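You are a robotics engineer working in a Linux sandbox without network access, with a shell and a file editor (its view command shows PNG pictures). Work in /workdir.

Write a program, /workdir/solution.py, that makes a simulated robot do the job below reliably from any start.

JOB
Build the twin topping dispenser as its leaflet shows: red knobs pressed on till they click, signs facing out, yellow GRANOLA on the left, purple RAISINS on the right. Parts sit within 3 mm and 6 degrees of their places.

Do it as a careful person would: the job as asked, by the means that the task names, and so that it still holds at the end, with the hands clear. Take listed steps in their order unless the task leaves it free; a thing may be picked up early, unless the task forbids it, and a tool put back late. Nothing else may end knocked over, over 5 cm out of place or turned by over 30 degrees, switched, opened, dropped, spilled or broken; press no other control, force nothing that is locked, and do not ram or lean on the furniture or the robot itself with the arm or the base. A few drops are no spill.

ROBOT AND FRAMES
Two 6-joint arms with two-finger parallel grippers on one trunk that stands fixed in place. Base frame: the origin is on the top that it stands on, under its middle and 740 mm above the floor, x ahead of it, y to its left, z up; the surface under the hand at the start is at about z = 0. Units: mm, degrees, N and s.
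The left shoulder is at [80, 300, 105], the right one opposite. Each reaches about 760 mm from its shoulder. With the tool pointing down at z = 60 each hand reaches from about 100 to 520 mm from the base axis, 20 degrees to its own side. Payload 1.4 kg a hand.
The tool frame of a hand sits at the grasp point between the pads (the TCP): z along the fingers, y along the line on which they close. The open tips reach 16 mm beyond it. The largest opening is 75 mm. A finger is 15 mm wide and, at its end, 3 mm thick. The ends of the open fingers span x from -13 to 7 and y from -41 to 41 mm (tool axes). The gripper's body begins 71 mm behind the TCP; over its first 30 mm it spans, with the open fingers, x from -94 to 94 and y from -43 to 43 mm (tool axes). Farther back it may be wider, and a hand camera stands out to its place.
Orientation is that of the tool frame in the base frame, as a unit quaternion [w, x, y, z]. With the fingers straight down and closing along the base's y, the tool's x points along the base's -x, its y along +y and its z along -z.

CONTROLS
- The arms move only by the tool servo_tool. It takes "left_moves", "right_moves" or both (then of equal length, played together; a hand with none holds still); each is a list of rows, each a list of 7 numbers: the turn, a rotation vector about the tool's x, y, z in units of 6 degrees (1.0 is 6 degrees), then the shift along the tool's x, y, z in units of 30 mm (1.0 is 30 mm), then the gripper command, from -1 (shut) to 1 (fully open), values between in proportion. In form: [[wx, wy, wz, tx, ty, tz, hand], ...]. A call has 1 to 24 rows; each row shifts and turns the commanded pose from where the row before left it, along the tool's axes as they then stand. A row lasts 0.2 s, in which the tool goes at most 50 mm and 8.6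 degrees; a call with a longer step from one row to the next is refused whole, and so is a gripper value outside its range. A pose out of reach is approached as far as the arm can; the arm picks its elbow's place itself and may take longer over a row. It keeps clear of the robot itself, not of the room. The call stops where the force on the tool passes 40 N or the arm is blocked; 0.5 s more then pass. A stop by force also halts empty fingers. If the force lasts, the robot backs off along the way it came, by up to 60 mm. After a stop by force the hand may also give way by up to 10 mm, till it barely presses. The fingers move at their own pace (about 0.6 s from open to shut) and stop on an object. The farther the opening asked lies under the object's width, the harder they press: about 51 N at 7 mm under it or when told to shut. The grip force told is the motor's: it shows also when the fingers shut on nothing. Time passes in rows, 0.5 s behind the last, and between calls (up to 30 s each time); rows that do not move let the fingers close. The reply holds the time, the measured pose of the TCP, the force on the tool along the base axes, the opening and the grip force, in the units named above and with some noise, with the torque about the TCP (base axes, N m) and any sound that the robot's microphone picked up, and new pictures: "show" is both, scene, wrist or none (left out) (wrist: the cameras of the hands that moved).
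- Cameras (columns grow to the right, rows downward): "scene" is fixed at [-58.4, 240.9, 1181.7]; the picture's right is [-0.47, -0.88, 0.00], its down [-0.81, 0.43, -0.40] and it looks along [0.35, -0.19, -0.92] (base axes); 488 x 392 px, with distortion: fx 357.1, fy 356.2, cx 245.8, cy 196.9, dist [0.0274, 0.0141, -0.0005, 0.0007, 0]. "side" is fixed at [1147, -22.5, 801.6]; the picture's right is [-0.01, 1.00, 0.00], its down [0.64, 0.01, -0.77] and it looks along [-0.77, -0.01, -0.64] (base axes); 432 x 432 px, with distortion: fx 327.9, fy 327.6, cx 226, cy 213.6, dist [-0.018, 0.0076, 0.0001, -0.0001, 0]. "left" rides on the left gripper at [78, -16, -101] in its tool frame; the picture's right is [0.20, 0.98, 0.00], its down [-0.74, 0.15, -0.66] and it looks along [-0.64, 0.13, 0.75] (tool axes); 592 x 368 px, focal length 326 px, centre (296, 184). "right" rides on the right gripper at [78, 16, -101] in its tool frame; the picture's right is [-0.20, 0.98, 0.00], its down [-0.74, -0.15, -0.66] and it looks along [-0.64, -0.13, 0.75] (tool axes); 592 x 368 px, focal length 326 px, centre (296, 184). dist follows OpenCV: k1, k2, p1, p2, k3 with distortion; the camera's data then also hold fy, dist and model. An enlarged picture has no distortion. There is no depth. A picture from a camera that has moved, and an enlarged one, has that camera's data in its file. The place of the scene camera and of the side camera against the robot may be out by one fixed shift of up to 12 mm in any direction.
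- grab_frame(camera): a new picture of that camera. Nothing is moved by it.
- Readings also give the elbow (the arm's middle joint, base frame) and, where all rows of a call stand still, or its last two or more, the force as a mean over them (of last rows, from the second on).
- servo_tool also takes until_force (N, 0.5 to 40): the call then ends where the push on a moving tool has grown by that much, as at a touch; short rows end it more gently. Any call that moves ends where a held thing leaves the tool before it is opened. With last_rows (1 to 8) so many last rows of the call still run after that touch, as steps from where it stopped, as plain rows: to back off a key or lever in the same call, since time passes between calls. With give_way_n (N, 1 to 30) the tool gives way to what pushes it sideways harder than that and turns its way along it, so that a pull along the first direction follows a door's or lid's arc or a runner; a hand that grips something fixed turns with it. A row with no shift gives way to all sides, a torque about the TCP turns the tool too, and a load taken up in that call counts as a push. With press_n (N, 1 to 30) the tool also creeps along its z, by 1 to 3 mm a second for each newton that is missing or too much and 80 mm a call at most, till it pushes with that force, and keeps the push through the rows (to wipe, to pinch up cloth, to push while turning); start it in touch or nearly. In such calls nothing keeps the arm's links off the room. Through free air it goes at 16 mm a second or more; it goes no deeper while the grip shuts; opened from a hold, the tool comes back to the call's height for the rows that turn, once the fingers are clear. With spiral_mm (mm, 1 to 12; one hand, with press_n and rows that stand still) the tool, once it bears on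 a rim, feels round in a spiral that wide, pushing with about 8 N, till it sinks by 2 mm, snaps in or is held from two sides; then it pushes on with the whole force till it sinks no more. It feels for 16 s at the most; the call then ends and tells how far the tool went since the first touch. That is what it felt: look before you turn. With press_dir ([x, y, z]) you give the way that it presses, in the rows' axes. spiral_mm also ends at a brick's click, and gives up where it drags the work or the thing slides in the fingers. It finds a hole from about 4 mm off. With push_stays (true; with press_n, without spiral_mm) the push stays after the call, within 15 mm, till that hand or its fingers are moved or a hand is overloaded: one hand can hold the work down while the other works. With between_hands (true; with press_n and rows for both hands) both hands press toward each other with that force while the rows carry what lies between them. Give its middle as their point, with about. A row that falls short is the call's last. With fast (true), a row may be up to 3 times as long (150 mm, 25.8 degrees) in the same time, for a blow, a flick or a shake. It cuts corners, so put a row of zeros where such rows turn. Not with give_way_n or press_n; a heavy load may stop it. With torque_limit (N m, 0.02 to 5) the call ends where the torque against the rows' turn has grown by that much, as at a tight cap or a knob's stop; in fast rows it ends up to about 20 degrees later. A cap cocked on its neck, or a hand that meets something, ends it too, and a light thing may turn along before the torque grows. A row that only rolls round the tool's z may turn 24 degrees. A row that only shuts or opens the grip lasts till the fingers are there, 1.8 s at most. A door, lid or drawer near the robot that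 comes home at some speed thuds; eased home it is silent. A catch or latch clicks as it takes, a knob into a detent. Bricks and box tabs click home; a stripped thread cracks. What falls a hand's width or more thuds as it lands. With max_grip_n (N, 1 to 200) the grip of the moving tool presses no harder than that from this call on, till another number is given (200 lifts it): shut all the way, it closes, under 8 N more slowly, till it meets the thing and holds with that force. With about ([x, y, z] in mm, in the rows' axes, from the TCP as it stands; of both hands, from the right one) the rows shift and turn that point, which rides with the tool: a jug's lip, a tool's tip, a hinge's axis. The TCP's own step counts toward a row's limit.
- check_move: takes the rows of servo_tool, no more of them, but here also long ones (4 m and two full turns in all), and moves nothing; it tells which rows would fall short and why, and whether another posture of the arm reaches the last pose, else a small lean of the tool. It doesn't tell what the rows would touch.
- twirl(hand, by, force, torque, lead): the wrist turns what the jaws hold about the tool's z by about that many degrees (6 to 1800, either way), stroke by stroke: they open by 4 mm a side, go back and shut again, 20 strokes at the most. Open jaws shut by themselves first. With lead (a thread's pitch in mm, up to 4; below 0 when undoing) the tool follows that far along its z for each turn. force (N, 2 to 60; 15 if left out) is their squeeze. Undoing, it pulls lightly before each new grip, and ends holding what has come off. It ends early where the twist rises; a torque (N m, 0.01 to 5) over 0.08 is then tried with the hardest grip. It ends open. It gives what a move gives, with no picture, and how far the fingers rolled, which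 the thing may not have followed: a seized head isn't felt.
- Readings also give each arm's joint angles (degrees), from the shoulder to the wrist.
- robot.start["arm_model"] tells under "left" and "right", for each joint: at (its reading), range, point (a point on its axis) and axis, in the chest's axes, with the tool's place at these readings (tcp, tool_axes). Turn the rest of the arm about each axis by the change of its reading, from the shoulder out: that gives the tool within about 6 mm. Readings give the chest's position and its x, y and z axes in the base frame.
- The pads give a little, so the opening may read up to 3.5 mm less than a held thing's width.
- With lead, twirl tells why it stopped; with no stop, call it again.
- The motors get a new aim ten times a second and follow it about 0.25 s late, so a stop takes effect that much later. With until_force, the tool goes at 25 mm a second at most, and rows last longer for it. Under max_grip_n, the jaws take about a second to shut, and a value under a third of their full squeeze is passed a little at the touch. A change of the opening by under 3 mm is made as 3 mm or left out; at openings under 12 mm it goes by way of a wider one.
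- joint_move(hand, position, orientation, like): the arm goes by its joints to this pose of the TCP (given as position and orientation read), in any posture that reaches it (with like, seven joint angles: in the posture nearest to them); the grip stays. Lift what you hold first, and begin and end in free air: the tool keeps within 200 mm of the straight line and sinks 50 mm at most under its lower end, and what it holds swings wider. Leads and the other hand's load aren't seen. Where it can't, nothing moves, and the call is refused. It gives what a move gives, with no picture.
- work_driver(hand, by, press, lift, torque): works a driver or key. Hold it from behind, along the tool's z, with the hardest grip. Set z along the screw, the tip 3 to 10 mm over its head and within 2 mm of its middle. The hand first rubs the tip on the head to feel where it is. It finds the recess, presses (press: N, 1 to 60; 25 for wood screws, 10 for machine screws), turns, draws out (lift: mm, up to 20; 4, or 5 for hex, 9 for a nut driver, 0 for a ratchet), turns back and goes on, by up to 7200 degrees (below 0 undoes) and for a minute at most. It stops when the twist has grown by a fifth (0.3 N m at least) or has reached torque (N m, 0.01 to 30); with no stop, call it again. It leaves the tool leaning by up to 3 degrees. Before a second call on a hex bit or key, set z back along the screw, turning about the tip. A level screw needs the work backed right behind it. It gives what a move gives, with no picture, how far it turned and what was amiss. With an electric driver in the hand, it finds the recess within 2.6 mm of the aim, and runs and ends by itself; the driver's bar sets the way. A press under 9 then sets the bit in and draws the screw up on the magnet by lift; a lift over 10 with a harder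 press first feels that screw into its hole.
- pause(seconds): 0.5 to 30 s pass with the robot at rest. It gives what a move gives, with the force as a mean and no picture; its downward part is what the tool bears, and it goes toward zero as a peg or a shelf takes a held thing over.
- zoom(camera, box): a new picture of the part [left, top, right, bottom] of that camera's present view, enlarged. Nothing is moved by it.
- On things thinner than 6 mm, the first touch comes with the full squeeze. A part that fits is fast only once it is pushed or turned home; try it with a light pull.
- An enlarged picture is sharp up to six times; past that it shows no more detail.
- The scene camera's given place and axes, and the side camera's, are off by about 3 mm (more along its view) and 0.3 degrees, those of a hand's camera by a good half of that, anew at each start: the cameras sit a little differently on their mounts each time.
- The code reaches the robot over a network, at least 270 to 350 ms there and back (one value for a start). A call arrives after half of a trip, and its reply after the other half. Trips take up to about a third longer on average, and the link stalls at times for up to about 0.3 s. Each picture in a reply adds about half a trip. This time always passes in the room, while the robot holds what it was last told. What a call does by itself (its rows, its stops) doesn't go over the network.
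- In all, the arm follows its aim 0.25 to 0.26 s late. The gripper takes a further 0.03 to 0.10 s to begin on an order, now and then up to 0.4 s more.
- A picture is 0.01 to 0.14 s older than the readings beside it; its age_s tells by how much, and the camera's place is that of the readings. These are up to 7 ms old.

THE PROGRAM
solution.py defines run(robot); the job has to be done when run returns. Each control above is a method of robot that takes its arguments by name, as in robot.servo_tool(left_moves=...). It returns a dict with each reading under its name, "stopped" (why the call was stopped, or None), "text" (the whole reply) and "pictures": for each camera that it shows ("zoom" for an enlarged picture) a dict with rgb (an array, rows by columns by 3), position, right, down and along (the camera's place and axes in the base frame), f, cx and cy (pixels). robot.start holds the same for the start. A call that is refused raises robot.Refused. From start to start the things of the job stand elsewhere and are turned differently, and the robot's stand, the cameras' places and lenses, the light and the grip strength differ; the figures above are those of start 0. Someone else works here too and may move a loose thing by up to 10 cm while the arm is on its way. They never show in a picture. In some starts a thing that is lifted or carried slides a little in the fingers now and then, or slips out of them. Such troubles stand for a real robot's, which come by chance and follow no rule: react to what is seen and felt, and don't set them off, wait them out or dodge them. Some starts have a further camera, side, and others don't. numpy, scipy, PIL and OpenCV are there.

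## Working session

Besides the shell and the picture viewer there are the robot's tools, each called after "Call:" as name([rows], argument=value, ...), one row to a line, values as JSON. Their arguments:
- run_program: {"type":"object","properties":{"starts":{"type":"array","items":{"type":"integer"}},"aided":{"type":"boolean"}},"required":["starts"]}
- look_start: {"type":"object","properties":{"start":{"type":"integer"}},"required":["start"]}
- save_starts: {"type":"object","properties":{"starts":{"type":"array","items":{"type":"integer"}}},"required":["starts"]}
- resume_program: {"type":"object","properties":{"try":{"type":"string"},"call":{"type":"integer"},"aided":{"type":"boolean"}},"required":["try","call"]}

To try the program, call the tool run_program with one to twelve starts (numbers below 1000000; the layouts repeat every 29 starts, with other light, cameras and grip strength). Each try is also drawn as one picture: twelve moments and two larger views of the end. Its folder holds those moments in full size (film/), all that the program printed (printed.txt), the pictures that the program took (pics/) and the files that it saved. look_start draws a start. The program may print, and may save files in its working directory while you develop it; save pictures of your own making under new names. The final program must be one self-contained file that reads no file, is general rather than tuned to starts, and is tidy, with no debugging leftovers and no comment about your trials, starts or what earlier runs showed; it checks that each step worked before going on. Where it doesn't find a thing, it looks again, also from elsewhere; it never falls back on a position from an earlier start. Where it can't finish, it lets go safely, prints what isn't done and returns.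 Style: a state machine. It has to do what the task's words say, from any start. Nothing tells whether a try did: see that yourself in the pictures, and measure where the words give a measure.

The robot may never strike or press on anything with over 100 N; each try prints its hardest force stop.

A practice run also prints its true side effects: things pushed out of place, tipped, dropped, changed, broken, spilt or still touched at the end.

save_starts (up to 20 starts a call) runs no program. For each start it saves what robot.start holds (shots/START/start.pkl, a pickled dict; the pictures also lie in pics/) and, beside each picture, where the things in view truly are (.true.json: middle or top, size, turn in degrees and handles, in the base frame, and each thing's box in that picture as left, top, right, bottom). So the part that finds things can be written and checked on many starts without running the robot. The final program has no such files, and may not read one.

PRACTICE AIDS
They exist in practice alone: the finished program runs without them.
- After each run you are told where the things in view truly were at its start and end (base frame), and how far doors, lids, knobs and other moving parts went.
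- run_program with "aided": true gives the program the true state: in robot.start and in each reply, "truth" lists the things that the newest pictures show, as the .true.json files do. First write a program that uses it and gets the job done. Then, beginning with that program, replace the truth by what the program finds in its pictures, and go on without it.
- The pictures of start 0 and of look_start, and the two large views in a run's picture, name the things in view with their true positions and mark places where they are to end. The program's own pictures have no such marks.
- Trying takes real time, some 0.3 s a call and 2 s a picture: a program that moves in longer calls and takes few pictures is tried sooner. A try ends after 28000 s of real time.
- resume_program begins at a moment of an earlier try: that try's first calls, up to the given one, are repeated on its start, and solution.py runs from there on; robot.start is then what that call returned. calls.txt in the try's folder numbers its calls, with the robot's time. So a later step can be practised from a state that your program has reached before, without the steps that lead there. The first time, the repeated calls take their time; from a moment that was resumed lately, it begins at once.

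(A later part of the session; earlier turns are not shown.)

```bash
cd /workdir; cat src/h_plan.py
```

```text
# ---------------------------------------------------------------- room, routes and holds

ROOMY = 45.0
CLUTTER_HEIGHT = 170.0
STAND_OFF = 28.0
LIFT = np.array(downward((20, 10, 5)), float)
VIA_POSTURES = np.array([(-10, 85, 60), (-15, 68, 55), (-25, 55, 45), (10, 55, 55), (-45, 92, 75)], float)


def ball_gaps(balls, others):
    """For each ball, the gap to the nearest of the other balls."""
    a, b = balls[..., :3], others[..., :3]
    square = (a ** 2).sum(-1)[..., None] - 2 * a @ np.swapaxes(b, -1, -2) + (b ** 2).sum(-1)[..., None, :]
    return (np.sqrt(np.maximum(square, 0)) - others[..., None, :, 3]).min(-1) - balls[..., 3]


def thing_gaps(balls, things):
    """For each ball, the gap to the nearest of the things, up to ROOMY."""
    rows = balls.reshape(-1, 4)
    gap, size = np.full(len(rows), ROOMY), (rows[:, :3] ** 2).sum(1)
    for thing in things:
        middle = thing.middle
        near = np.flatnonzero(size - 2 * rows[:, :3] @ middle + middle @ middle < (thing.shape.radius + ROOMY + rows[:, 3]) ** 2)
        if len(near):
            distance = thing.shape.distance(apply(inv(thing.pose), rows[near, :3]))
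            gap[near] = np.minimum(gap[near], distance - rows[near, 3])
    return gap.reshape(balls.shape[:-1])


def skin_balls(shape):
    return np.c_[shape.skin, np.zeros(len(shape.skin))]


def backward(tools, out=Z):
    """The direction in which an open hand comes away from a hold."""
    return unit(out - tools[..., :3, 2])


def lifted(q, via, share):
    """Postures with the shoulder, elbow and wrist bent by a share toward those of a via."""
    return q + share * np.isin(range(6), (1, 2, 3)) * (np.r_[0, via, 0, 0] - q)


def spare(width, letting_go=False):
    """The opening with which a hand comes to or leaves a thing of this width."""
    return np.clip(width + (9 if letting_go else 18), NARROWEST, WIDEST)


class Bench:
    """What stands on the table, and how much room that leaves to the arms."""

    def __init__(self, rig):
        self.rig, self.kinds, self.things = rig, make_kinds(), []
        self.random = np.random.default_rng(0)
        self.taboo, self.chart, self.lost, self.busy = [], None, [], np.zeros((0, 3))

    def all(self, name):
        return [t for t in self.things if t.kind.name == name]

    @property
    def stand(self):
        return self.all("stand")[0]

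    def map_clutter(self, view):
        """Whatever the view shows besides bare table, the things and the robot may be up to CLUTTER_HEIGHT high."""
        known = np.uint8(view.sight < 9999)
        own = np.zeros_like(known)
        for thing in self.things:
            outline = view.project(apply(thing.pose, thing.shape.hull))[0]
            cv2.fillConvexPoly(own, cv2.convexHull(outline.round().astype(np.int32)), 1)
        own = cv2.dilate(own, np.ones((13, 13)))
        known = cv2.dilate(known, np.ones((21, 21))) | own
        levels = cv2.GaussianBlur(view.levels(), (0, 0), 1.0)
        slope = np.hypot(cv2.Sobel(levels, -1, 1, 0), cv2.Sobel(levels, -1, 0, 1)).max(2) / 8
        marks, _ = ndimage.label((slope > max(2.2, 7 * view.grain())) & (known == 0))
        busy = cv2.dilate(np.uint8((np.bincount(marks.ravel()) > 25)[marks] & (marks > 0)), np.ones((7, 7)))
        areas, _ = ndimage.label((busy | known) == 0)
        rim = cv2.dilate(own, np.ones((5, 5))) > own
        touching = np.bincount(areas[rim], minlength=areas.max() + 1) > 20
        blobs, _ = ndimage.label(~(touching[areas] & (areas > 0)) & (known == 0))
        hugging = np.bincount(blobs[rim], minlength=blobs.max() + 1)
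        free = np.uint8((np.bincount(blobs.ravel()) < 300 + 14 * hugging)[blobs] | (blobs == 0))
        self.chart = view.project, view.f, cv2.distanceTransform(np.pad(free[1:-1, 1:-1], 1), cv2.DIST_L2, 3)

    def clutter_gaps(self, balls):
        """For each ball, how far it is at least from things that aren't known."""
        aside = 130 - np.hypot(balls[..., 0] - 60, np.abs(balls[..., 1]) - 300)
        if self.chart:
            project, f, distances = self.chart
            pixels, depth = project(balls[..., :3])
            u, v = np.moveaxis(np.clip(pixels, 0, np.array(distances.shape[::-1]) - 1).astype(int), -1, 0)
            aside = np.maximum(aside, distances[v, u] * depth / f)
        return np.maximum(aside, balls[..., 2] - CLUTTER_HEIGHT) - balls[..., 3]

    def body_gaps(self, arm, balls):
        """For each posture, the gap between the arm and the rest of the robot, leaving out the other arm."""
        hand, links = balls[..., :-LINK_COUNT:2, :], balls[..., -LINK_COUNT:, :]
        return np.min([ball_gaps(hand, KEEP_OUT).min(-1), ball_gaps(hand, links[..., :len(LINK_BALLS[1]), :]).min(-1) + 3,
                       ball_gaps(links, MAST).min(-1) + 10], axis=0)

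    def room(self, arm, q):
        """For each posture, the least gap around the arm and its load as things now stand."""
        balls = arm.balls(q, arm.opening if arm.load is None else arm.gap)
        other = self.rig.arms[OTHER[arm.name]]
        if arm.load is not None:
            balls = np.concatenate([carry(arm.frames(q)[..., 6, :, :] @ arm.load.local, skin_balls(arm.load.shape)), balls], -2)
        gaps = np.minimum(thing_gaps(balls, [t for t in self.things if t is not arm.load]), balls[..., 2] - balls[..., 3])
        gaps = np.minimum(gaps, np.maximum(self.clutter_gaps(balls) + 15, 12))
        neighbour = ball_gaps(balls[..., ::2, :], other.balls(other.q, other.gap)[::2]).min(-1) - 15
        return np.min([gaps.min(-1), self.body_gaps(arm, balls), neighbour], axis=0)

    def shortfall(self, arm, corners, ends, margin):
        """By how much a way misses the margin, which may shrink toward the ends to the room that is there."""
        q = np.vstack([corners[0], paced(arm, corners, 20)])
        if leeway(q).min() < min(leeway(q[[0, -1]]).min(), 2) - 0.5:
            return np.inf
        way = np.cumsum(np.r_[0, np.linalg.norm(np.diff(arm.reading_at(q)[:, :3, 3], axis=0), axis=1)])
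        need = np.minimum(np.minimum(ends[0] + margin / 200 * way, ends[1] + margin / 200 * (way[-1] - way)) - 2, margin)
        return (need - self.room(arm, q)).max()

    def escape(self, arm, start, room):
        """Grow a tree of small steps out of a tight spot till the way up is free."""
        nodes, parents, needs, tried = [start], [0], [min(room - 1.5, 14)], np.zeros(1)
        for _ in range(60):
            q = np.array(nodes)
            above = lifted(q, VIA_POSTURES[2], 1)
            worth = np.linalg.norm(q - above, axis=1) - 2 * np.array(needs) + 6 * tried + self.random.normal(0, 2, len(q))
            chosen = np.argsort(worth)[:8]
            k = chosen[0]
            if self.shortfall(arm, [q[k], above[k]], (needs[k] + 2, ROOMY), 14) <= 0:
                corners = [above[k]]
                while k:
                    corners.append(q[k])
                    k = parents[k]
                return corners[::-1]
            tried[chosen] += 1
            source = np.repeat(chosen, 10)
            step = self.random.normal(0, (1.6, 1.6, 2, 3.5, 3.5, 5), (len(source), 6)) + 2 * unit(above - q)[source]
            rooms = self.room(arm, q[source] + np.multiply.outer((0.5, 1), step))
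            good = np.flatnonzero((rooms.min(0) > np.array(needs)[source]) & (leeway(q[source] + step) > 1.5))
            nodes += list(q[source[good]] + step[good])
            parents += list(source[good])
            needs += [min(max(needs[source[i]], rooms[1, i] - 5), 14) for i in good]
            tried = np.pad(tried, (0, len(good)))
        raise Setback(f"the {arm.name} arm finds no free way")

    def route(self, arm, goal, start=None):
        """Corners in joint space that lead the arm to the goal with room to spare."""
        start = arm.goal if start is None else start
        ends = self.room(arm, np.array([start, goal]))
        routes = [[start, goal]]
        for via, a, b in itertools.product(VIA_POSTURES, (0, 0.3, 0.6, 1), (0, 0.3, 0.6, 1)):
            routes += [[start, *(lifted(q, via, share) for q, share in ((start, a), (goal, b)) if share), goal]] * bool(a + b)
        routes.sort(key=lambda corners: np.linalg.norm(np.diff(corners, axis=0), axis=1).sum())
        for corners in routes:
            if self.shortfall(arm, corners, ends, 26) <= 0:
                return corners[1:]
        up, down = self.escape(arm, start, ends[0]), self.escape(arm, goal, ends[1])
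        if self.shortfall(arm, [up[-1], down[-1]], (ROOMY, ROOMY), 10) > 0:
            raise Setback(f"the {arm.name} arm finds no free way")
        return up + down[::-1] + [goal]

    def viewpoints(self, arm, point, near, far):
        """Postures from which the arm's camera has the point in its picture beyond the fingers, and its places."""
        q = self.random.uniform((-120, -60, 30, -20, -75, -110), (120, 75, 160, 88, 75, 110), (12000, 6))
        cameras = arm.frames(q)[:, 6] @ arm.camera.local
        eyes = cameras[:, :3, 3].copy()
        along, distance = unit(point - eyes), np.linalg.norm(point - eyes, axis=1)
        right = unit(cross(cameras[:, :3, 1], along))
        cameras[:, :3, :3] = np.stack([right, cross(along, right), along], -1)
        aims = np.array([turn(X, -15) @ turn(Y, a) for a in (-22, -11, 0, 11, 22)])
        q = arm.solve(cameras @ aims[np.arange(len(q)) % len(aims)] @ inv(arm.camera.local))
        good = (leeway(q) > 6) & (distance > near) & (distance < far) & (along[:, 2] < -0.05) & (eyes[:, 2] > 70)
        return q[good], eyes[good]

    def exposure(self, eye, points, balls, but):
        """How many of the points neither the things nor the balls hide from an eye."""
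        points = points[~shadowed(eye, points, balls)]
        for thing in self.things:
            if thing is not but and len(points) and shadowed(eye, points, np.r_[thing.middle, thing.shape.radius][None]).any():
                points = points[~thing.shape.hides(*(apply(inv(thing.pose), p) for p in (eye, points)))]
        return len(points)

    def vantage(self, arm, points, near, far, liking, postures=None):
        """The cost of the best posture from which the arm's camera sees the points, and that posture. Liking rates
        the lines of sight; the other arm is to be left room for its postures."""
        other, point = self.rig.arms[OTHER[arm.name]], points.mean(0)
        busy = other.balls(np.array([other.goal] if postures is None else postures), other.gap)
        q, eyes = self.viewpoints(arm, point, near, far)
        if self.rig.sees(arm.name, point + 40 * np.vstack([np.eye(3), -np.eye(3)])) > 0.9 and postures is not None:
            q, eyes = np.vstack([q, arm.goal]), np.vstack([eyes, arm.camera.pose[:3, 3]])
        way = np.linalg.norm(q - arm.goal, axis=1)
        cost = np.linalg.norm(eyes - point, axis=1) / far - liking(unit(eyes - point)) + np.minimum(way / 40, 0.6) + way / 400 \
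            + np.maximum(150 - SIDE[arm.name] * eyes[:, 1], 0) / 200 * (postures is not None)
        index = np.argsort(cost)[:500]
        index = index[ball_gaps(arm.balls(q[index], arm.gap)[:, ::3], busy.reshape(-1, 4)[::3]).min(1, initial=999) > 75][:200]
        index = index[self.room(arm, q[index]) > 30][:60]
        blockers = np.vstack([busy[-1], FURNITURE])
        costs = [cost[k] - 4 * self.exposure(eyes[k], points, blockers, other.load) / len(points) for k in index]
        return (min(costs), q[index[np.argmin(costs)]]) if costs else (np.inf, arm.goal)

    def seat(self, kind, station):
        """Where a part belongs, following the part that it sits on."""
        place = self.stand.pose @ shift(STATIONS[station], 0, 0)
        for base in self.all(kind.base):
            if base.station == station:
                own = base.kind.twin(base.pose, place @ base.kind.seat) @ inv(base.kind.seat)
                at = apply(own, kind.seat[:3, 3])
                if base.kind.name != "wheel":
                    place = place @ turn(Z, yaw_of(inv(place) @ own))
                return moved(place @ kind.seat, at - apply(place, kind.seat[:3, 3]))
        return place @ kind.seat

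    def free_spots(self, thing, count=7):
        """Spots on the table, far apart, with room for the thing and a hand."""
        grid = np.array([(x, y, 25, 0) for x in range(100, 561, 20) for y in range(-640, 641, 20)], float)
        others = [t for t in self.things if t is not thing]
        size = 0.8 * thing.shape.radius + norm(thing.shape.middle[:2])
        gap = np.min([thing_gaps(grid + (0, 0, 0, size), others), ball_gaps(grid, FURNITURE) - size - 25,
                      self.clutter_gaps(grid) - size - 10], axis=0)
        spots = []
        worth = np.where(gap > min(12, gap.max() - 1), gap, -999)
        worth -= np.maximum(200 - np.linalg.norm(grid[:, None, :2] - self.busy[:, :2], axis=2).min(1, initial=999), 0)
        while len(spots) < count and worth.max() > -500:
            middle = 1 if len(spots) < 4 else 0.1
            spots.append(grid[np.argmax(worth - middle * 0.25 * np.abs(grid[:, 1]) - 0.1 * np.abs(grid[:, 0] - 300)), :2])
            worth[np.linalg.norm(grid[:, :2] - spots[-1], axis=1) < 90] = -999
        return spots


class Site:
    """A place where a thing may be taken or left. For each arm and hold it tells the cost, and the twin pose of the
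    thing and the way that suit best."""

    def __init__(self, bench, thing, holds, pose=None, station=None, ways=None):
        kind = thing.kind
        self.bench, self.thing, self.station = bench, thing, station
        self.others = [t for t in bench.things if t is not thing]
        self.pose = pose if station is None else bench.seat(kind, station)
        self.own_ways = ways is None and station is not None
        self.ways = ways = kind.ways if self.own_ways else LIFT if ways is None else ways
        if station is not None:
            ways = ways @ bench.stand.pose[:3, :3].T
        self.out = unit(ways[0, -3] - ways[0, -2])
        self.lenience = 3.0 * (np.arange(len(holds)) == 0) * thing.carried
        poses, widths, costs = (np.array(c) for c in zip(*holds))
        twin, way, hold = np.indices((len(kind.symmetry), len(ways), len(holds))).reshape(3, -1)
        tools = self.pose @ kind.symmetry[twin] @ poses[hold]
        extra = 0.5 * costs[hold] + np.array([self.way_cost(w) for w in ways])[way]
        total = np.array([self.rate(arm, tools, widths[hold], ways[way], hold, extra) for arm in bench.rig.arms.values()])
        total = total.reshape(2, -1, len(holds))
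        self.cost, best = total.min(1), total.argmin(1)
        self.twin, self.way = kind.symmetry[best // len(ways)], best % len(ways)

    def way_cost(self, way):
        """A high release costs a little; the load has to pass the loose things and start in free air."""
        if not self.own_ways:
            return 0.0
        balls = carry(np.array([moved(self.pose, o) for o in np.linspace(way[0], way[1], 5)]), skin_balls(self.thing.shape))
        loose = [t for t in self.others if t.parent is None and t is not self.bench.stand]
        gap = min(thing_gaps(balls, loose).min(), thing_gaps(balls[0], self.others).min() + 4,
                  ball_gaps(balls, FURNITURE).min())
        return 0.08 * way[-1, 2] + 0.3 * max(norm(way[-1, :2]) - 2, 0) + (max(15 - gap, 0) / 8) ** 2 if gap > 4 else np.inf

    def rate(self, arm, tools, widths, ways, holds, extra):
        bench, held = self.bench, moved(tools, ways[:, -1])
        index = np.flatnonzero((tools[:, 2, 2] < 0.3) & np.isfinite(extra))
        index = index[leeway(arm.solve(held[index])) > 2]
        away, offsets = backward(tools[index], self.out), ways[index]
        stops = [moved(held[index], d * away) for d in (0, 12, STAND_OFF)] \
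            + [moved(tools[index], offset) for offset in (offsets[:, 0], offsets[:, :2].mean(1), offsets[:, 1])]
        q = arm.solve(np.stack(stops, 1))
        least = leeway(q).min(1)
        sight = apply(inv(arm.mount), (self.pose[:3, 3] - tools[index, :3, 3])[:, None] @ tools[index, :3, :3])[:, 0]
        cost = extra[index] + (np.maximum(16 - least, 0) / 9) ** 2 + (q[:, 0, 5] / 130) ** 2 + (q[:, 0, 4] / 110) ** 2 \
            + 2 * ramp(np.abs(sight[:, 1]) / sight[:, 2].clip(1), 0.4, 0.8) ** 2
        if self.own_ways and self.thing.kind.name == "knob":
            led = q[:, 0] + arm.bend(q[:, 0], self.pose[:3, 3]) @ bench.stand.pose[:3, :3] @ (26 * THRUST)
            cost += (np.maximum(np.maximum(led - HIGH, LOW - led).max(1), 0) / 7) ** 2
        for failed in (posture for who, posture in bench.taboo if who is arm):
            cost += 6 * np.exp(-((q - failed) ** 2).sum(-1).min(1) / 15 ** 2)
        opening = spare(widths[index], self.station is not None)
        keep = least > 2
        for part in (slice(0, 1), slice(1, None)):
            if part.start:
                keep &= best_few(np.where(keep, cost, np.inf), holds[index], 6)
            index, q, cost, opening = index[keep], q[keep], cost[keep], opening[keep]
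            balls = arm.balls(q[:, part], np.broadcast_to(opening[:, None], q[:, part].shape[:2]))
            slack = np.minimum(balls[..., 3], 12) / 2
            gap = (thing_gaps(balls, self.others) - slack).min((1, 2), initial=99)
            gap = np.minimum(gap, bench.body_gaps(arm, balls).min(1) - 3)
            floor = (balls[..., 2] - balls[..., 3] - slack).min((1, 2), initial=99)
            own = balls[:, :3 - part.start, :-LINK_COUNT]
            local = apply(inv(self.pose), own[..., :3] - ways[index, -1, None, None])
            fits = (self.thing.shape.distance(local) - own[..., 3]).min((1, 2), initial=99) > 0.7
            cost += 0.7 * (np.maximum(8 - gap, 0) / 5) ** 2 + 4 * ramp(-bench.clutter_gaps(balls).min((1, 2), initial=99), -8, 30)
            lenience = self.lenience[holds[index]]
            keep = (gap + lenience > 0.5) & (floor + lenience > 1) & (fits | (lenience > 0))
        total = np.full(len(tools), np.inf)
        total[index[keep]] = cost[keep]
        return total


def best_few(cost, groups, count):
    """Which costs are among the lowest few of their group."""
    order = np.lexsort((cost, groups))
    rank = np.arange(len(order)) - np.searchsorted(groups[order], groups[order])
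    return (rank < count)[np.argsort(order)]


class Move:
    """One arm takes a thing with one hold at one site and leaves it at another."""

    def __init__(self, cost, source, target, side, number, holds):
        self.cost, self.thing, self.target = cost, target.thing, target
        self.arm = list(target.bench.rig.arms.values())[side]
        self.hold, self.width = holds[number][:2]
        self.twin = target.twin[side, number]
        self.way = target.ways[target.way[side, number]]
        if source is not None:
            self.hold, self.twin = source.twin[side, number] @ self.hold, self.twin @ inv(source.twin[side, number])


RELAY_COST = 4.0


def plan_push(bench, thing, short):
    """The move in which a hand pushes a pan home by its tab."""
    holds, start = pushes((0, thing.shape.lower[1], 14), 8), -short - 6
    way = np.array([(0, start, 20), (0, start, 0), (0, start / 2, 0), (0, 0, 0)])
    site = Site(bench, thing, holds, station=thing.station, ways=way[None])
    return Move(site.cost.min(), None, site, *np.unravel_index(site.cost.argmin(), site.cost.shape), holds)


def attitudes_down():
    return np.array([around @ turn(Y, 180 - lean) @ roll for lean in range(5, 78, 12)
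                     for around in turns(Z, 18) for roll in turns(Z, 12)])


def plan_drop(bench, arm):
    """A tool pose in which the load, however it hangs, is as upright as may be and just above a free spot."""
    load, attitudes = arm.load, attitudes_down()
    hang = attitudes @ load.local
    bottom = carry(hang, skin_balls(load.shape))[..., 2].min(1)
    hand = carry(attitudes, arm.hand_balls(arm.gap + 12))
    lowest = np.minimum((hand[..., 2] - hand[..., 3]).min(1) - 2, bottom)
    middles = hang[:, :2, :3] @ load.shape.middle + hang[:, :2, 3]
    tools = np.concatenate([moved(attitudes, np.c_[spot - middles, 2 - lowest]) for spot in bench.free_spots(load)])
    cost = np.resize(0.3 * (bottom - lowest) - 10 * hang[:, 2, 2], len(tools))
    q = arm.solve(np.stack([tools, moved(tools, STAND_OFF * Z)], 1))
    order = np.argsort(cost)
    order = order[leeway(q[order]).min(1) > 5][:300]
    order = order[bench.room(arm, q[order, 1]) > 12]
    if not len(order):
        raise Setback(f"there is no place for the {load.kind.name}")
    return tools[order[0]]


def plan_brace(bench, arm, station, busy):
    """The tool pose, fingertip and force with which an arm best holds the stand down, clear of the busy balls."""
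    spots = np.array([(x, y, 85) for x in (-116, 0, 116) for y in (-22, 10, 42)] + [(x, -68, 9) for x in (-120, 0, 120)], float)
    worth = (1 - 0.55 * ramp(np.abs(spots[:, 0] - 1.5 * STATIONS[station]), 0, 230)) * (1 - 0.3 * ramp(spots[:, 1], 0, 50))
    attitudes = attitudes_down()
    fingers = carry(attitudes, arm.hand_balls(0.0)[:2 * len(FINGER_BALLS)])
    lowest = fingers[np.arange(len(fingers)), np.argmin(fingers[..., 2] - fingers[..., 3], axis=1)]
    spot, attitude = np.indices((len(spots), len(attitudes))).reshape(2, -1)
    tips = apply(bench.stand.pose, spots)[spot]
    tools = moved(attitudes[attitude], tips - lowest[attitude, :3] + lowest[attitude, 3:] * Z)
    q = arm.solve(np.stack([moved(tools, 9 * Z), moved(tools, STAND_OFF * Z)], 1))
    index = np.flatnonzero(leeway(q).min(1) > 4)
    bend = -arm.bend(q[index, 0], tips[index])[..., 2]
    force = np.minimum(22 / np.abs(bend).max(1), 25)
    led = q[index, 0] + 1.4 * force[:, None] * bend
    cost = (np.maximum(10 - leeway(led), 0) / 6) ** 2 + (q[index, 0, 5] / 130) ** 2 - worth[spot[index]] * force / 4
    order = np.argsort(cost)
    order = order[(cost[order] < -0.5) & (leeway(led[order]) > 1)]
    for part in np.array_split(order, len(order) // 100 + 1):
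        for postures in (led, q[index, 0], q[index, 1]):
            part = part[ball_gaps(arm.balls(postures[part], 0.0)[:, ::2], busy[::2]).min(1, initial=99) > 28]
        part = part[np.all(bench.room(arm, q[index[part]]) > (6.5, 10), axis=1)]
        if len(part):
            return tools[index[part[0]]], tips[index[part[0]]], force[part[0]]
    return None


def plan_move(bench, thing, station, carrier=None, width=None, patience=6.0):
    """The first move that brings the thing to its seat, by way of the table if it has to be taken anew.
    With no station, the move that puts it on a free spot."""
    holds = thing.kind.holds if carrier is None else [(inv(thing.local), width, 0.0)]
    source = Site(bench, thing, holds, thing.pose) if carrier is None else None
    taking = source.cost if source else np.array([[0 if arm is carrier else np.inf] for arm in bench.rig.arms.values()])

    def best_move(target, rest):
        total = taking + target.cost[:, :len(taking.T)] + rest
        return Move(total.min(), source, target, *np.unravel_index(total.argmin(), total.shape), holds)

    def spots():
        return [Site(bench, thing, holds, flat(x, y, yaw) @ rest) for x, y in bench.free_spots(thing)
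                for rest in (thing.kind.rests if thing.tumbled else thing.kind.perches) for period in [thing.kind.period(rest)]
                for yaw in np.arange(0, period - 1, 45 if period > 180 else 30)]

    if station is None:
        return min((best_move(site, 0) for site in spots()), key=lambda move: move.cost)
    seat = Site(bench, thing, holds, station=station)
    direct = best_move(seat, 0)
    penalty = RELAY_COST * (1 + thing.relays + 2 * (thing.kind.name in SIGNS))
    if direct.cost < patience + penalty - RELAY_COST or np.isinf(taking).all():
        return direct
    if carrier is not None:
        holds = holds + thing.kind.holds
        seat = Site(bench, thing, holds, station=station)
    relays = spots()
    costs = np.array([site.cost.ravel() for site in relays])
    rest = (costs + seat.cost.ravel()).min(1) + penalty
    hops = np.array([(costs + row).min(1) for row in costs]) + penalty
    for _ in range(2):
        rest = np.minimum(rest, (hops + rest).min(1))
    return min([direct] + [best_move(site, value) for site, value in zip(relays, rest)], key=lambda move: move.cost)


def plan_clearing(bench, plan, cost, thing, station):
    """A move that takes away the loose part which makes a plan cost so much, or None."""
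    bench.busy = np.array([thing.middle, apply(bench.seat(thing.kind, station), thing.shape.middle)])
    options = []
    for blocker in [t for t in bench.things if t is not thing and t.parent is None and t.kind.holds and t.relays < 3]:
        if np.linalg.norm(bench.busy - blocker.middle, axis=1).min() < 150 + blocker.shape.radius:
            things, bench.things = bench.things, [t for t in bench.things if t is not blocker]
            eased, bench.things = plan().cost, things
            if eased + 2 * RELAY_COST < cost:
                move = plan_move(bench, blocker, None)
                options.append((eased + move.cost + 2 * RELAY_COST, move))
    total, move = min(options, key=lambda pair: pair[0], default=(np.inf, None))
    return move if total < cost else None
```

```bash
cd /workdir; cat src/i_sight.py
```

```text
# ---------------------------------------------------------------- finding things and keeping track of them

TABLE_LOW, TABLE_HIGH = np.array([-60.0, -840.0]), np.array([760.0, 840.0])
ON_TABLE = (0.05, 0.05, 2.5, 2.0, 2.0, 0.05)
SHIFTED = (0.05, 0.05, 7, 7, 7, 0.05)
IN_HAND = (1.2, 2.0, 1.2, 1.0, 0.5, 1.0)
SLID = (1.5, 14, 1.5, 4, 0.5, 5)
SEATED = (0.7, 0.7, 1.5, 1.0, 1.0, 1.0)
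ASKEW = (4, 4, 4, 2, 2, 6)
FOUND, PRESENT = 0.72, 0.17
COMPASS = turns(Z, 14)[:, :3, 0]


class Lost(Setback):
    def __init__(self, thing):
        super().__init__(f"the {thing.kind.name} isn't where it was")
        self.thing = thing


def table_points(step):
    """Points of the table that an arm can reach."""
    points = np.mgrid[TABLE_LOW[0]:TABLE_HIGH[0]:step, TABLE_LOW[1]:TABLE_HIGH[1]:step, 0:1].reshape(3, -1).T
    return points[np.hypot(points[:, 0] - 60, np.abs(points[:, 1]) - 300) < 730]


class Search:
    """Slides a shape's edges and colour over the table as one view shows it, block by block and level by level."""

    LEVEL, BLOCK, RIM = 15.0, 420.0, 270.0

    def __init__(self, view, cell):
        self.view, self.cell, self.layers, self.maps = view, cell, {}, {}
        self.low = TABLE_LOW - self.RIM
        self.grid = np.moveaxis(np.mgrid[tuple(slice(a, b, cell) for a, b in zip(self.low, TABLE_HIGH + 2 * self.RIM))], 0, -1)

    def layer(self, level, channel):
        """Edges of one direction, or one tint, as they would lie at the height of a level."""
        if level not in self.maps:
            pixels, depth = self.view.project(np.dstack([self.grid, np.full(self.grid.shape[:2], level * self.LEVEL)]))
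            pixels = np.where(depth[..., None] > 20, pixels, -9).clip(-9, 9999).round().astype(np.int16)
            blocked = cv2.remap(self.view.sight, pixels, None, cv2.INTER_NEAREST) < depth
            self.maps[level] = np.where(blocked[..., None], np.int16(-9), pixels)
        if (level, channel) not in self.layers:
            if isinstance(channel, str):
                colours = cv2.remap(cv2.blur(self.view.rgb, (3, 3)), self.maps[level], None, cv2.INTER_NEAREST)
                layer = 100 * self.view.likeness(colours, channel) * (self.maps[level][..., 0] >= 0)
            else:
                image = self.view.edge_maps(3 if self.cell < 4 else 5)[channel]
                layer = cv2.remap(image.view(np.uint8), self.maps[level], None, cv2.INTER_NEAREST).view(np.int8)
            self.layers[level, channel] = layer.astype(np.int8)
        return self.layers[level, channel]

    def tally(self, points, channels, count):
        """The mean over the points of their layers, for each shift of them within a block."""
        eye = self.view.camera.pose[:3, 3]
        levels = np.round(points[:, 2] / self.LEVEL).astype(int)
        slid = eye + (points - eye) * ((eye[2] - levels * self.LEVEL) / (eye[2] - points[:, 2]))[:, None]
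        cells = np.round((slid[:, :2] - self.low) / self.cell).astype(int) - count // 2
        total = np.zeros((count, count), np.int16)
        for (i, j), level, channel in zip(cells.clip(0, np.array(self.grid.shape[:2]) - count).tolist(), levels.tolist(), channels):
            total += self.layer(level, channel)[i:i + count, j:j + count]
        return total / np.float32(100 * len(points))

    def surroundings(self, node):
        """Points of the table that are seen just outside a thing's outline."""
        eye, points = self.view.camera.pose[:3, 3], apply(node.pose, node.shape.hull)
        shadow = eye + (points - eye) * (eye[2] / (eye[2] - points[:, 2:]))
        return shadow[np.argmax(COMPASS @ shadow.T, axis=1)] + 9 * COMPASS

    def candidates(self, kind, rests):
        """Likely poses, the best first."""
        shape, view, found = kind.shape, self.view, []
        size = min(self.BLOCK, 0.4 * view.camera.pose[2, 3])
        count = int(size / self.cell) + 2
        middles = np.unique((table_points(40)[view.shows(table_points(40)), :2] - TABLE_LOW) // size, axis=0)
        for (x, y), rest in itertools.product(TABLE_LOW + (middles + 0.5) * size, rests):
            period = kind.period(rest)
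            yaws = np.linspace(0, period, int(np.radians(period) * shape.radius / (2.0 * self.cell)) + 1, endpoint=False)
            best, best_yaw = np.full((count, count), -1, np.float32), np.zeros((count, count))
            for yaw in yaws if period > 20 else [0]:
                node = Node(flat(x, y, yaw) @ rest, shape=shape)
                index = facing_edges(view, node, shape.radius * view.f / (9 * norm(view.camera.pose[:3, 3] - (x, y, 0))))
                eye = apply(inv(node.pose), view.camera.pose[:3, 3])
                index = index[~shape.hides(eye, shape.points[index] + 0.3 * shape.out[index])]
                if len(index) < 8:
                    continue
                points, _, normal, _ = edge_geometry(view, node, index[np.argsort(shape.rank[index])[:90]])
                inside, around = apply(node.pose, shape.inner[:14]), self.surroundings(node)
                variety = min(0.4 + 4 * np.linalg.eigvalsh(normal.T @ normal / len(normal))[0], 1)
                score = variety * self.tally(points, direction_bins(normal).tolist(), count) \
                    + 0.35 * (self.tally(inside, [shape.tint] * 14, count) - self.tally(around, [shape.tint] * 14, count))
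                best_yaw[score > best] = yaw
                best = np.maximum(best, score)
            peaks = (best == ndimage.maximum_filter(best, int(shape.radius / self.cell / 2) + 3)) & (best > 0.15)
            found += [(best[i, j], flat(x + (i - count // 2) * self.cell, y + (j - count // 2) * self.cell, best_yaw[i, j]) @ rest)
                      for i, j in np.argwhere(peaks)]
        return sorted(found, key=lambda pair: -pair[0])


class Sight:
    """Fits the things on the bench to what the cameras show."""

    def __init__(self, bench):
        self.bench, self.rig, self.belief, self.views = bench, bench.rig, bench.rig.belief, []

    def hiders(self, but=None):
        return [t for t in self.bench.things if t is not but] + [f for arm in self.rig.arms.values() for f in arm.fingers]

    def missing(self):
        return [name for name, count in STOCK.items() if len(self.bench.all(name)) < count]

    def trial(self, views, kind, pose, spread, about, but=None):
        """Fit a thing of that kind near a pose, with the cameras as they are."""
        belief, node = Belief(), Node(pose, shape=kind.shape)
        belief.doubt(node, spread, about=about)
        fit = Fit(belief, views, [node], self.hiders(but))
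        fit.align(views[0], [node])
        return node, fit.refine()

    def find(self, view, tumbled=False):
        """Add what the view shows of the missing things."""
        searches = {}
        for name in self.missing():
            kind = self.bench.kinds[name]
            if name == "rack":
                signs = [t for t in self.bench.things if t.kind.name in SIGNS and t.parent is None]
                poses = [(0.5, sign.pose @ shift(0, y, -4)) for sign in signs for y in (-26, 26)]
            else:
                cell = 6.0 if kind.shape.radius > 120 else 3.0
                poses = searches.setdefault(cell, Search(view, cell)).candidates(kind, kind.rests if tumbled else [kind.delivered])
            rated = [self.rate(view, kind, *pair) for pair in [p for p in poses[:60] if self.has_room(kind, p[1])][:7]]
            for worth, pose in sorted(rated, key=lambda pair: -pair[0]):
                if worth > FOUND * (0.8 if name == "hopper" else 1) and name in self.missing() and self.has_room(kind, pose):
                    self.add(kind, pose)

    def add(self, kind, pose):
        """Put a thing on the bench; a lost one of its kind comes back with all that rides on it."""
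        thing = next((t for t in self.bench.lost if t.kind is kind), None) or Thing(kind, pose)
        if thing in self.bench.lost:
            self.bench.lost.remove(thing)
            if kind.name == "stand":
                pose = min((pose @ look for look in kind.looks), key=lambda T: apart(T, thing.pose)[1])
        thing.ride_on(None, pose)
        thing.tumbled, thing.unread = pose[2, 2] < 0.9, kind.name in SIGNS
        self.bench.things.append(thing)
        self.unsettle(thing)

    def forget(self, thing):
        if thing in self.bench.things:
            self.bench.things.remove(thing)
            self.bench.lost.append(thing)
        thing.station = None

    def rate(self, view, kind, score, pose):
        tries = [self.trial([view], kind, pose @ look, (0.05, 0.05, 3, 3, 3, 0.05), shift(pose[:3, 3]))
                 for look in kind.looks]
        node, fit = max(tries, key=lambda pair: pair[1].support[pair[0]])
        support = fit.support[node] * min(fit.seen[node] / max(20, 0.4 * kind.shape.radius), 1)
        tint = view.tint_of(node, self.hiders())
        return (score + support) * (0.3 + 0.7 * ramp(tint, 0.1, 0.6 if kind.shape.tint in HUES else 0.3)), node.pose

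    def has_room(self, kind, pose):
        balls, middle = carry(pose, skin_balls(kind.shape)), apply(pose, kind.shape.middle)
        others = [t for t in self.bench.things if not {kind.name, t.kind.name} <= {"rack", *SIGNS} and t.parent not in self.bench.lost]
        inside = [np.all(np.abs(apply(inv(t.pose), middle) - t.shape.middle) < (t.shape.upper - t.shape.lower) / 2)
                  for t in others if t.kind.name not in ("stand", "pan")]
        return not any(inside) and thing_gaps(balls, others).min() > -0.5 and ball_gaps(balls, self.rig.blockers(None)).min() > -25

    def fit(self, views):
        fit = Fit(self.belief, views, self.bench.things, self.hiders())
        for view in views:
            fit.align(view, self.bench.things)
        return fit.refine((10, 5, 3))

    def audit(self, view, thing):
        """The view's evidence for each way round that a thing on the table might be."""
        trials = [self.trial([view], thing.kind, thing.pose @ look, ON_TABLE, shift(thing.middle), thing)
                  for look in thing.kind.looks]
        return np.array([fit.evidence(node) for node, fit in trials])

    def lettering(self, view, sign):
        """Which face of a sign the view shows (-1 front, 1 back), and how much its middle differs from its plain top."""
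        face = np.sign(apply(inv(sign.pose), view.camera.pose[:3, 3])[1])
        bands = []
        for heights in ((15.5, 17, 18.5, 20), (27, 29, 31)):
            points = apply(sign.pose, np.array([(x, 2.3 * face, z) for x in np.arange(-18, 18.1, 0.75) for z in heights]))
            u, v = view.project(points[unhidden(view, points, self.hiders(sign))])[0].round().astype(int).T
            if len(u) < 0.5 * len(points):
                return face, None
            bands.append(view.levels()[v, u].mean(1))
        middle, top = (np.ptp(np.percentile(band, (12, 88))) for band in bands)
        return face, middle - top

    def doubts(self, thing):
        """The frame in which a thing may have moved, by how much it usually has, and by how much at worst."""
        if thing.parent is None:
            return shift(thing.pose[:3, 3]), ON_TABLE, SHIFTED
        if thing.carried:
            return thing.parent.pose @ shift(PAD), IN_HAND, SLID
        return shift(thing.middle), SEATED, ASKEW

    def unsettle(self, thing):
        about, usual, _ = self.doubts(thing)
        self.belief.doubt(thing, usual, about=about)

    def study(self, views, suspect=None):
        """Fit all things to the views. Gives the fit and, if the suspect rather seems to have been shifted or to be
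        the other way round, the change that this takes."""
        fit, change = self.fit(views), None
        if suspect is not None:
            about, _, worst = self.doubts(suspect)
            looks = suspect.kind.looks if suspect.parent is None else suspect.kind.misfits[:1 if suspect.carried else None]
            node, best = max((self.trial(views, suspect.kind, suspect.pose @ look, worst, about, suspect) for look in looks),
                             key=lambda pair: pair[1].evidence(pair[0]))
            way, angle = apart(node.pose, suspect.pose)
            if best.evidence(node) > 1.1 * fit.evidence(suspect) + 1.5 and (way > 1.5 or angle > 2):
                change = inv(suspect.pose) @ node.pose
        return fit, change

    def look(self, thing, arm, afar=False):
        """Look at a thing with an arm's camera and, if wanted or needed, with the others that see it."""
        for each in self.bench.things:
            about, usual, _ = self.doubts(each)
            self.belief.doubt(each, np.multiply(usual, 0.2 if usual is IN_HAND else 0.04), 1.0, about)
        views = self.views = [self.rig.view(arm.name)]
        if not afar:
            fit, change = self.study(views, thing)
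            if change is None and fit.evidence(thing) > 7:
                return self.conclude(fit, thing)
            fit.undo()
        points = apply(thing.pose, thing.shape.skin)
        frame = np.vstack([points, thing.middle + 48 * np.vstack([np.eye(3), -np.eye(3)])])
        shares = {c: self.rig.sees(c, points) for c in self.rig.cameras if c != arm.name}
        views += filter(None, [self.rig.view(c, frame) for c in sorted(shares, key=lambda c: -shares[c])[:2] if shares[c] > 0.3])
        fit, change = self.study(views, thing)
        if change is not None:
            fit.undo()
            thing.local = thing.local @ change
            self.unsettle(thing)
            fit = self.fit(views)
        return self.conclude(fit, thing)

    def conclude(self, fit, thing):
        lost = [t for t in self.bench.things if fit.seen[t] > (15 if t is thing else 60) and fit.support[t] < PRESENT
                and (t is thing or t.parent is None)]
        if lost:
            fit.undo()
            raise Lost(lost[0] if thing not in lost else thing)
        fit.accept()
        return fit
```

```bash
cd /workdir; sed -n 1,300p src/j_job.py
```

```text
# ---------------------------------------------------------------- the job

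ASIDE = np.array([135.0, 12, 35, 10, 0, 0])
HOME = np.array([60.0, -15, 68, 55, 0, 0])
CRAMPED, PATIENCE, MISHAPS = 14.0, 160, 16
LETTERED = 9.0
PROBES = ((0, 0), (0, 0), (1.1, 0.6), (-1.1, -0.6), (-1.1, 1.1), (1.1, -1.1), (2, 0), (-2, 0), (0, 2), (0, -2))


def outward(arm, q):
    return q * (SIDE[arm.name], 1, 1, 1, 1, 1)


class Job:
    """The state machine: each state does one step, checks it and gives the state that comes next."""

    def __init__(self, robot):
        self.rig = Rig(robot)
        self.bench = Bench(self.rig)
        self.sight = Sight(self.bench)
        self.arms = list(self.rig.arms.values())
        self.state, self.move, self.station, self.hold = self.wake, None, None, None
        self.calibrated, self.stage, self.probes, self.most, self.idle, self.mishaps, self.fumbles = False, 0, 0, 0, 0, 0, 0
        self.blind_spots, self.reviews, self.snaps = [], 0, np.inf

    def step(self):
        placed = sum(t.station is not None for t in self.bench.things) if self.state == self.choose else 0
        if placed > self.most:
            self.most, self.idle, self.mishaps = placed, 0, 0
        self.idle += 1
        if self.idle > PATIENCE or self.mishaps > MISHAPS:
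            self.state = self.give_up
        try:
            self.state = self.state()
        except Exception as setback:
            self.note(setback)
            self.state = self.recover

    def note(self, setback):
        print(f"{self.state.__name__}: {setback}")
        self.trouble, self.mishaps, self.fumbles = setback, self.mishaps + 1, self.fumbles + 1

    @property
    def carrier(self):
        return next((arm for arm in self.arms if arm.load is not None), None)

    # -------- ways of moving

    def other(self, arm):
        return self.rig.arms[OTHER[arm.name]]

    def make_way(self, arm, postures):
        """Send the other arm home if it stands where this one has to go."""
        other = self.other(arm)
        balls = arm.balls(np.array(postures), WIDEST).reshape(-1, 4)
        for retreat in (HOME, ASIDE):
            if ball_gaps(balls, other.balls(other.q, other.gap)).min() < 55:
                self.travel(other, outward(other, retreat))

    def set_opening(self, arm, opening):
        """Have the fingers go to an opening with the next move, leaving a tight spot first."""
        before, arm.opening = arm.opening, float(opening)
        if opening > before and self.bench.room(arm, arm.goal[None])[0] < 8:
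            arm.opening = before
            self.travel(arm, lifted(arm.goal, VIA_POSTURES[1], 1))
        arm.opening = float(opening)

    def route(self, arm, goal):
        try:
            return self.bench.route(arm, goal)
        except Setback:
            other = self.other(arm)
            self.rig.move({other: self.bench.route(other, outward(other, HOME))})
            return self.bench.route(arm, goal)

    def travel(self, arm, goal):
        self.rig.move({arm: self.route(arm, goal)})

    def posture(self, arm, tool):
        q = arm.solve(tool)
        if leeway(q) < 0:
            raise Setback(f"the {arm.name} arm doesn't reach")
        return q

    def arrive(self, arm, tool, check):
        """Travel to a pose, stopping a hand's width short of it to check that nothing has moved."""
        path = np.vstack([arm.goal, paced(arm, [arm.goal, *self.route(arm, self.posture(arm, tool))], 10)])
        left = np.linalg.norm(arm.frames(path)[:, 6, :3, 3] - tool[:3, 3], axis=1)
        stop = max(np.flatnonzero(left > 70), default=0)
        if stop:
            self.rig.move({arm: path[1:stop + 1]})
            self.rig.settle(arm, 3, 1)
        before = {t: t.pose for t in self.bench.things if t is not arm.load}
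        check()
        if any(apart(pose, t.pose)[0] > 8 or apart(pose, t.pose)[1] > 10 for t, pose in before.items()):
            return False
        self.rig.move({arm: path[stop + 1:]}, 18)
        return True

    def watch(self, arm, postures, points):
        """Let the other arm look at the points from across this arm's own line of sight."""
        other = self.other(arm)
        own_line = unit((arm.frames(postures[-1])[6] @ arm.camera.local)[:3, 3] - points.mean(0))
        q = self.bench.vantage(other, points, 220, 720,
                               lambda lines: -2 * (lines @ own_line) ** 2 - 1.5 * np.abs(lines[:, 2] - 0.35), postures)[1]
        if norm(q - other.goal) > 0.1:
            self.travel(other, q)
        self.make_way(arm, postures)

    def face(self, points, near, far, liking):
        """Bring the camera of whichever free arm does it best before the points. Gives that arm."""
        options = [(*self.bench.vantage(arm, points, near, far, liking), arm) for arm in self.arms if arm.load is None]
        cost, q, arm = min(options, key=lambda option: option[0])
        if np.isfinite(cost):
            self.set_opening(arm, WIDEST)
            self.travel(arm, q)
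        return arm

    # -------- finding the parts

    def wake(self):
        self.rig.move({arm: [lifted(arm.q, VIA_POSTURES[0], 1), outward(arm, HOME), outward(arm, ASIDE)] for arm in self.arms})
        return self.survey

    def survey(self):
        """With the arms out of the way, find the things that are new or no longer where they were."""
        for arm in self.arms:
            goal = outward(arm, ASIDE if arm.load is None else HOME)
            if norm(arm.goal - goal) > 1:
                self.travel(arm, goal)
        points = table_points(40)
        view = self.rig.panorama("scene", np.vstack([points, points[points[:, 0] > 500] + 260 * Z]), 0.8)
        if self.bench.things:
            fit = self.sight.fit([view])
            fit.undo()
            for thing in [t for t in self.bench.things if t.parent is None and fit.seen[t] > 12 and fit.support[t] < 0.3]:
                self.sight.forget(thing)
        self.sight.find(view)
        if self.sight.missing() and self.calibrated:
            self.sight.find(view, tumbled=True)
        self.sight.fit([view]).accept()
        self.bench.map_clutter(view)
        hidden = points[~view.shows(points + 15 * Z) & (ball_gaps(np.c_[points, np.full(len(points), 25)], FURNITURE) > 0)]
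        near = hidden[np.argsort(np.linalg.norm(hidden - (250, 0, 0), axis=1))]
        self.blind_spots = [t.middle * (1, 1, 0) for t in self.bench.lost] + list(near[:len(near) // 2]) + list(table_points(230))
        if self.carrier and not self.carrier.load.carried:
            self.carrier.load = None
        if not self.calibrated:
            return self.calibrate
        if self.carrier:
            return self.carry if self.carrier.load in self.bench.things and self.fumbles < 3 else self.lay_aside
        return self.choose

    def search(self):
        """Look for what is missing from close by: where it was, where the scene camera is blind, and then all over."""
        if not self.blind_spots:
            raise Setback(f"no {' and no '.join(self.sight.missing())} is to be seen")
        spot = self.blind_spots.pop(0)
        arm = self.face(spot + 45 * COMPASS + 15 * Z, 260, 480, lambda lines: 2 * lines[:, 2])
        view = self.rig.view(arm.name)
        for tumbled in (False, True):
            self.sight.find(view, tumbled)
        self.sight.fit([view]).accept()
        spots = np.reshape(self.blind_spots, (-1, 3))
        seen = [k for k in unhidden(view, spots + 15 * Z, self.sight.hiders()) if norm(spots[k] - spot) < 130]
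        self.blind_spots = list(np.delete(spots, seen, 0))
        return self.choose

    def read_signs(self):
        """Tell the lettered face of each sign from the plain one."""
        sign = next(t for t in self.bench.things if t.unread)
        face = apply(sign.pose, np.array([(x, y, z) for x in (-18, 0, 18) for y in (-3, 3) for z in (16, 30)], float))
        arm = self.face(face, 130, 330, lambda lines: 4 * np.minimum(np.abs(lines @ sign.pose[:3, 1]), 0.75))
        self.sight.look(sign, arm)
        side, contrast = self.sight.lettering(self.sight.views[0], sign)
        print("lettering", sign.kind.name, side, contrast)
        if contrast is not None:
            sign.unread = False
            if (contrast > LETTERED) == (side > 0):
                sign.pose = sign.pose @ HALF_TURN
        return self.choose

    def calibrate(self):
        """Each arm learns where its hand truly is by looking at the things from postures that differ widely."""
        votes = {thing: np.zeros(len(thing.kind.looks)) for thing in self.bench.things if len(thing.kind.looks) > 1}
        for arm in self.arms:
            near = sorted(self.bench.things, key=lambda t: norm(t.middle - arm.shoulder[:3, 3] - 250 * X))[:8]
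            point, done = np.mean([t.middle for t in near], axis=0), []
            postures, eyes = self.bench.viewpoints(arm, point, 300, 600)
            postures = postures[(eyes[:, 2] > 230) & (np.abs(postures[:, 0]) < 100)][:400]
            postures = postures[(self.bench.room(arm, postures) > 35) & (arm.balls(postures, WIDEST)[:, :-LINK_COUNT, 2].min(1) > 150)]
            for _ in range(8):
                spread = [np.linalg.norm(postures - q, axis=1) for q in done] or [-np.linalg.norm(postures - lifted(postures, VIA_POSTURES[0], 1) * (1, 1, 1, 1, 0, 0), axis=1)]
                best = np.argmax(np.min(spread, axis=0))
                self.travel(arm, postures[best])
                view = self.rig.view(arm.name)
                fit = self.sight.fit([view])
                if sum(fit.support[t] * fit.seen[t] for t in fit.things) > 0.3 * sum(fit.seen.values()) + 20:
                    fit.accept()
                    done.append(postures[best])
                    self.sight.find(view)
                    for thing in votes:
                        votes[thing] += self.sight.audit(view, thing) if fit.seen[thing] > 15 else 0
                else:
                    fit.undo()
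                postures = np.delete(postures, best, 0)
                if len(done) == 4:
                    break
            self.travel(arm, outward(arm, HOME))
        for thing, vote in votes.items():
            print(thing.kind.name, vote.round())
            if vote.max() > 1.1 * vote[0] + 5:
                thing.pose = thing.pose @ thing.kind.looks[vote.argmax()]
                self.sight.unsettle(thing)
        self.calibrated = True
        return self.choose

    # -------- bringing a part

    def open_seats(self):
        """The kinds and stations of the first step that isn't done."""
        for step in STEPS:
            seats = [(name, k) for k, name in enumerate(step) if not any(t.station == k for t in self.bench.all(name))]
            if seats:
                return seats
        return []

    def choose(self):
        self.bench.busy, self.fumbles = np.zeros((0, 3)), 0
        for pan in self.bench.all("pan") if self.bench.all("stand") else []:
            if pan.station is not None and not self.sits(pan):
                return self.plan_shove(pan)
        seats = self.open_seats()
        if not seats and "stand" not in self.sight.missing():
            return self.review
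        if {"stand", *(name for name, _ in seats)} & {*self.sight.missing()}:
            return self.search
        if seats[0][0] in SIGNS and any(t.unread for t in self.bench.things):
            return self.read_signs
        moves = {(thing, station): plan_move(self.bench, thing, station)
                 for name, station in seats for thing in self.bench.all(name) if thing.station is None}

        def total(pair):
            later = [m.cost for (t, s), m in moves.items() if t is not pair[0] and s != pair[1]]
            return min(moves[pair].cost, 999) + 0.99 * min(later + [99]) - 0.5 * pair[0].relays * (len(moves) > 1)

        thing, self.station = min(moves, key=total)
        self.move = moves[thing, self.station]
        return self.begin(lambda: plan_move(self.bench, thing, self.station), self.approach, self.choose)

    def begin(self, plan, onward, again):
        """Go on with the planned move, or first with one that makes room for it."""
        thing = self.move.thing
        if self.move.cost > CRAMPED:
            clearing = plan_clearing(self.bench, plan, self.move.cost, thing, self.station)
            if clearing:
                self.move, self.station, onward = clearing, None, self.approach
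        if not np.isfinite(self.move.cost):
            raise Setback(f"no hand can bring the {thing.kind.name} to its place")
        move = self.move
        taking = [moved(move.thing.pose, offset) @ move.hold for offset in LIFT[0, [0, -1]]]
        return onward if self.allowed(self.way_tools(move.hold)) and (onward != self.approach or self.allowed(taking)) else again

    def way_tools(self, hold):
        return [self.place(offset) @ hold for offset in self.move.way]

    def allowed(self, tools):
        """Ask the robot about poses of the hand; what it refuses is shunned from now on."""
        arm = self.move.arm
        postures = arm.solve(np.array(tools))
        if self.rig.allows(arm, postures):
            return True
        self.bench.taboo.append((arm, postures[-1]))
        if len(self.bench.taboo) > 60:
            raise Setback("the robot's own body is in the way")
        return False

    def approach(self):
        arm, thing = self.move.arm, self.move.thing
        tool = thing.pose @ self.move.hold
        self.make_way(arm, [self.posture(arm, tool)])
        self.set_opening(arm, spare(self.move.width))
        if not self.arrive(arm, moved(tool, STAND_OFF * backward(tool)), lambda: self.sight.look(thing, arm)):
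            return self.choose
        self.rig.settle(arm, 2, 1)
        self.sight.look(thing, arm)
        way, angle = apart(tool, thing.pose @ self.move.hold)
        return self.grasp if way < 10 and angle < 10 else self.choose

    def grasp(self):
        arm, thing, hold = self.move.arm, self.move.thing, self.move.hold
        tool = thing.pose @ hold
        self.rig.line(arm, moved(tool, 16 * backward(tool)))
        self.rig.line(arm, tool)
        if norm(arm.lag()[3:]) > 6:
            raise Setback("the fingers met something")
        self.rig.settle(arm, 1.0, 2)
        self.rig.grip(arm, 0)
```

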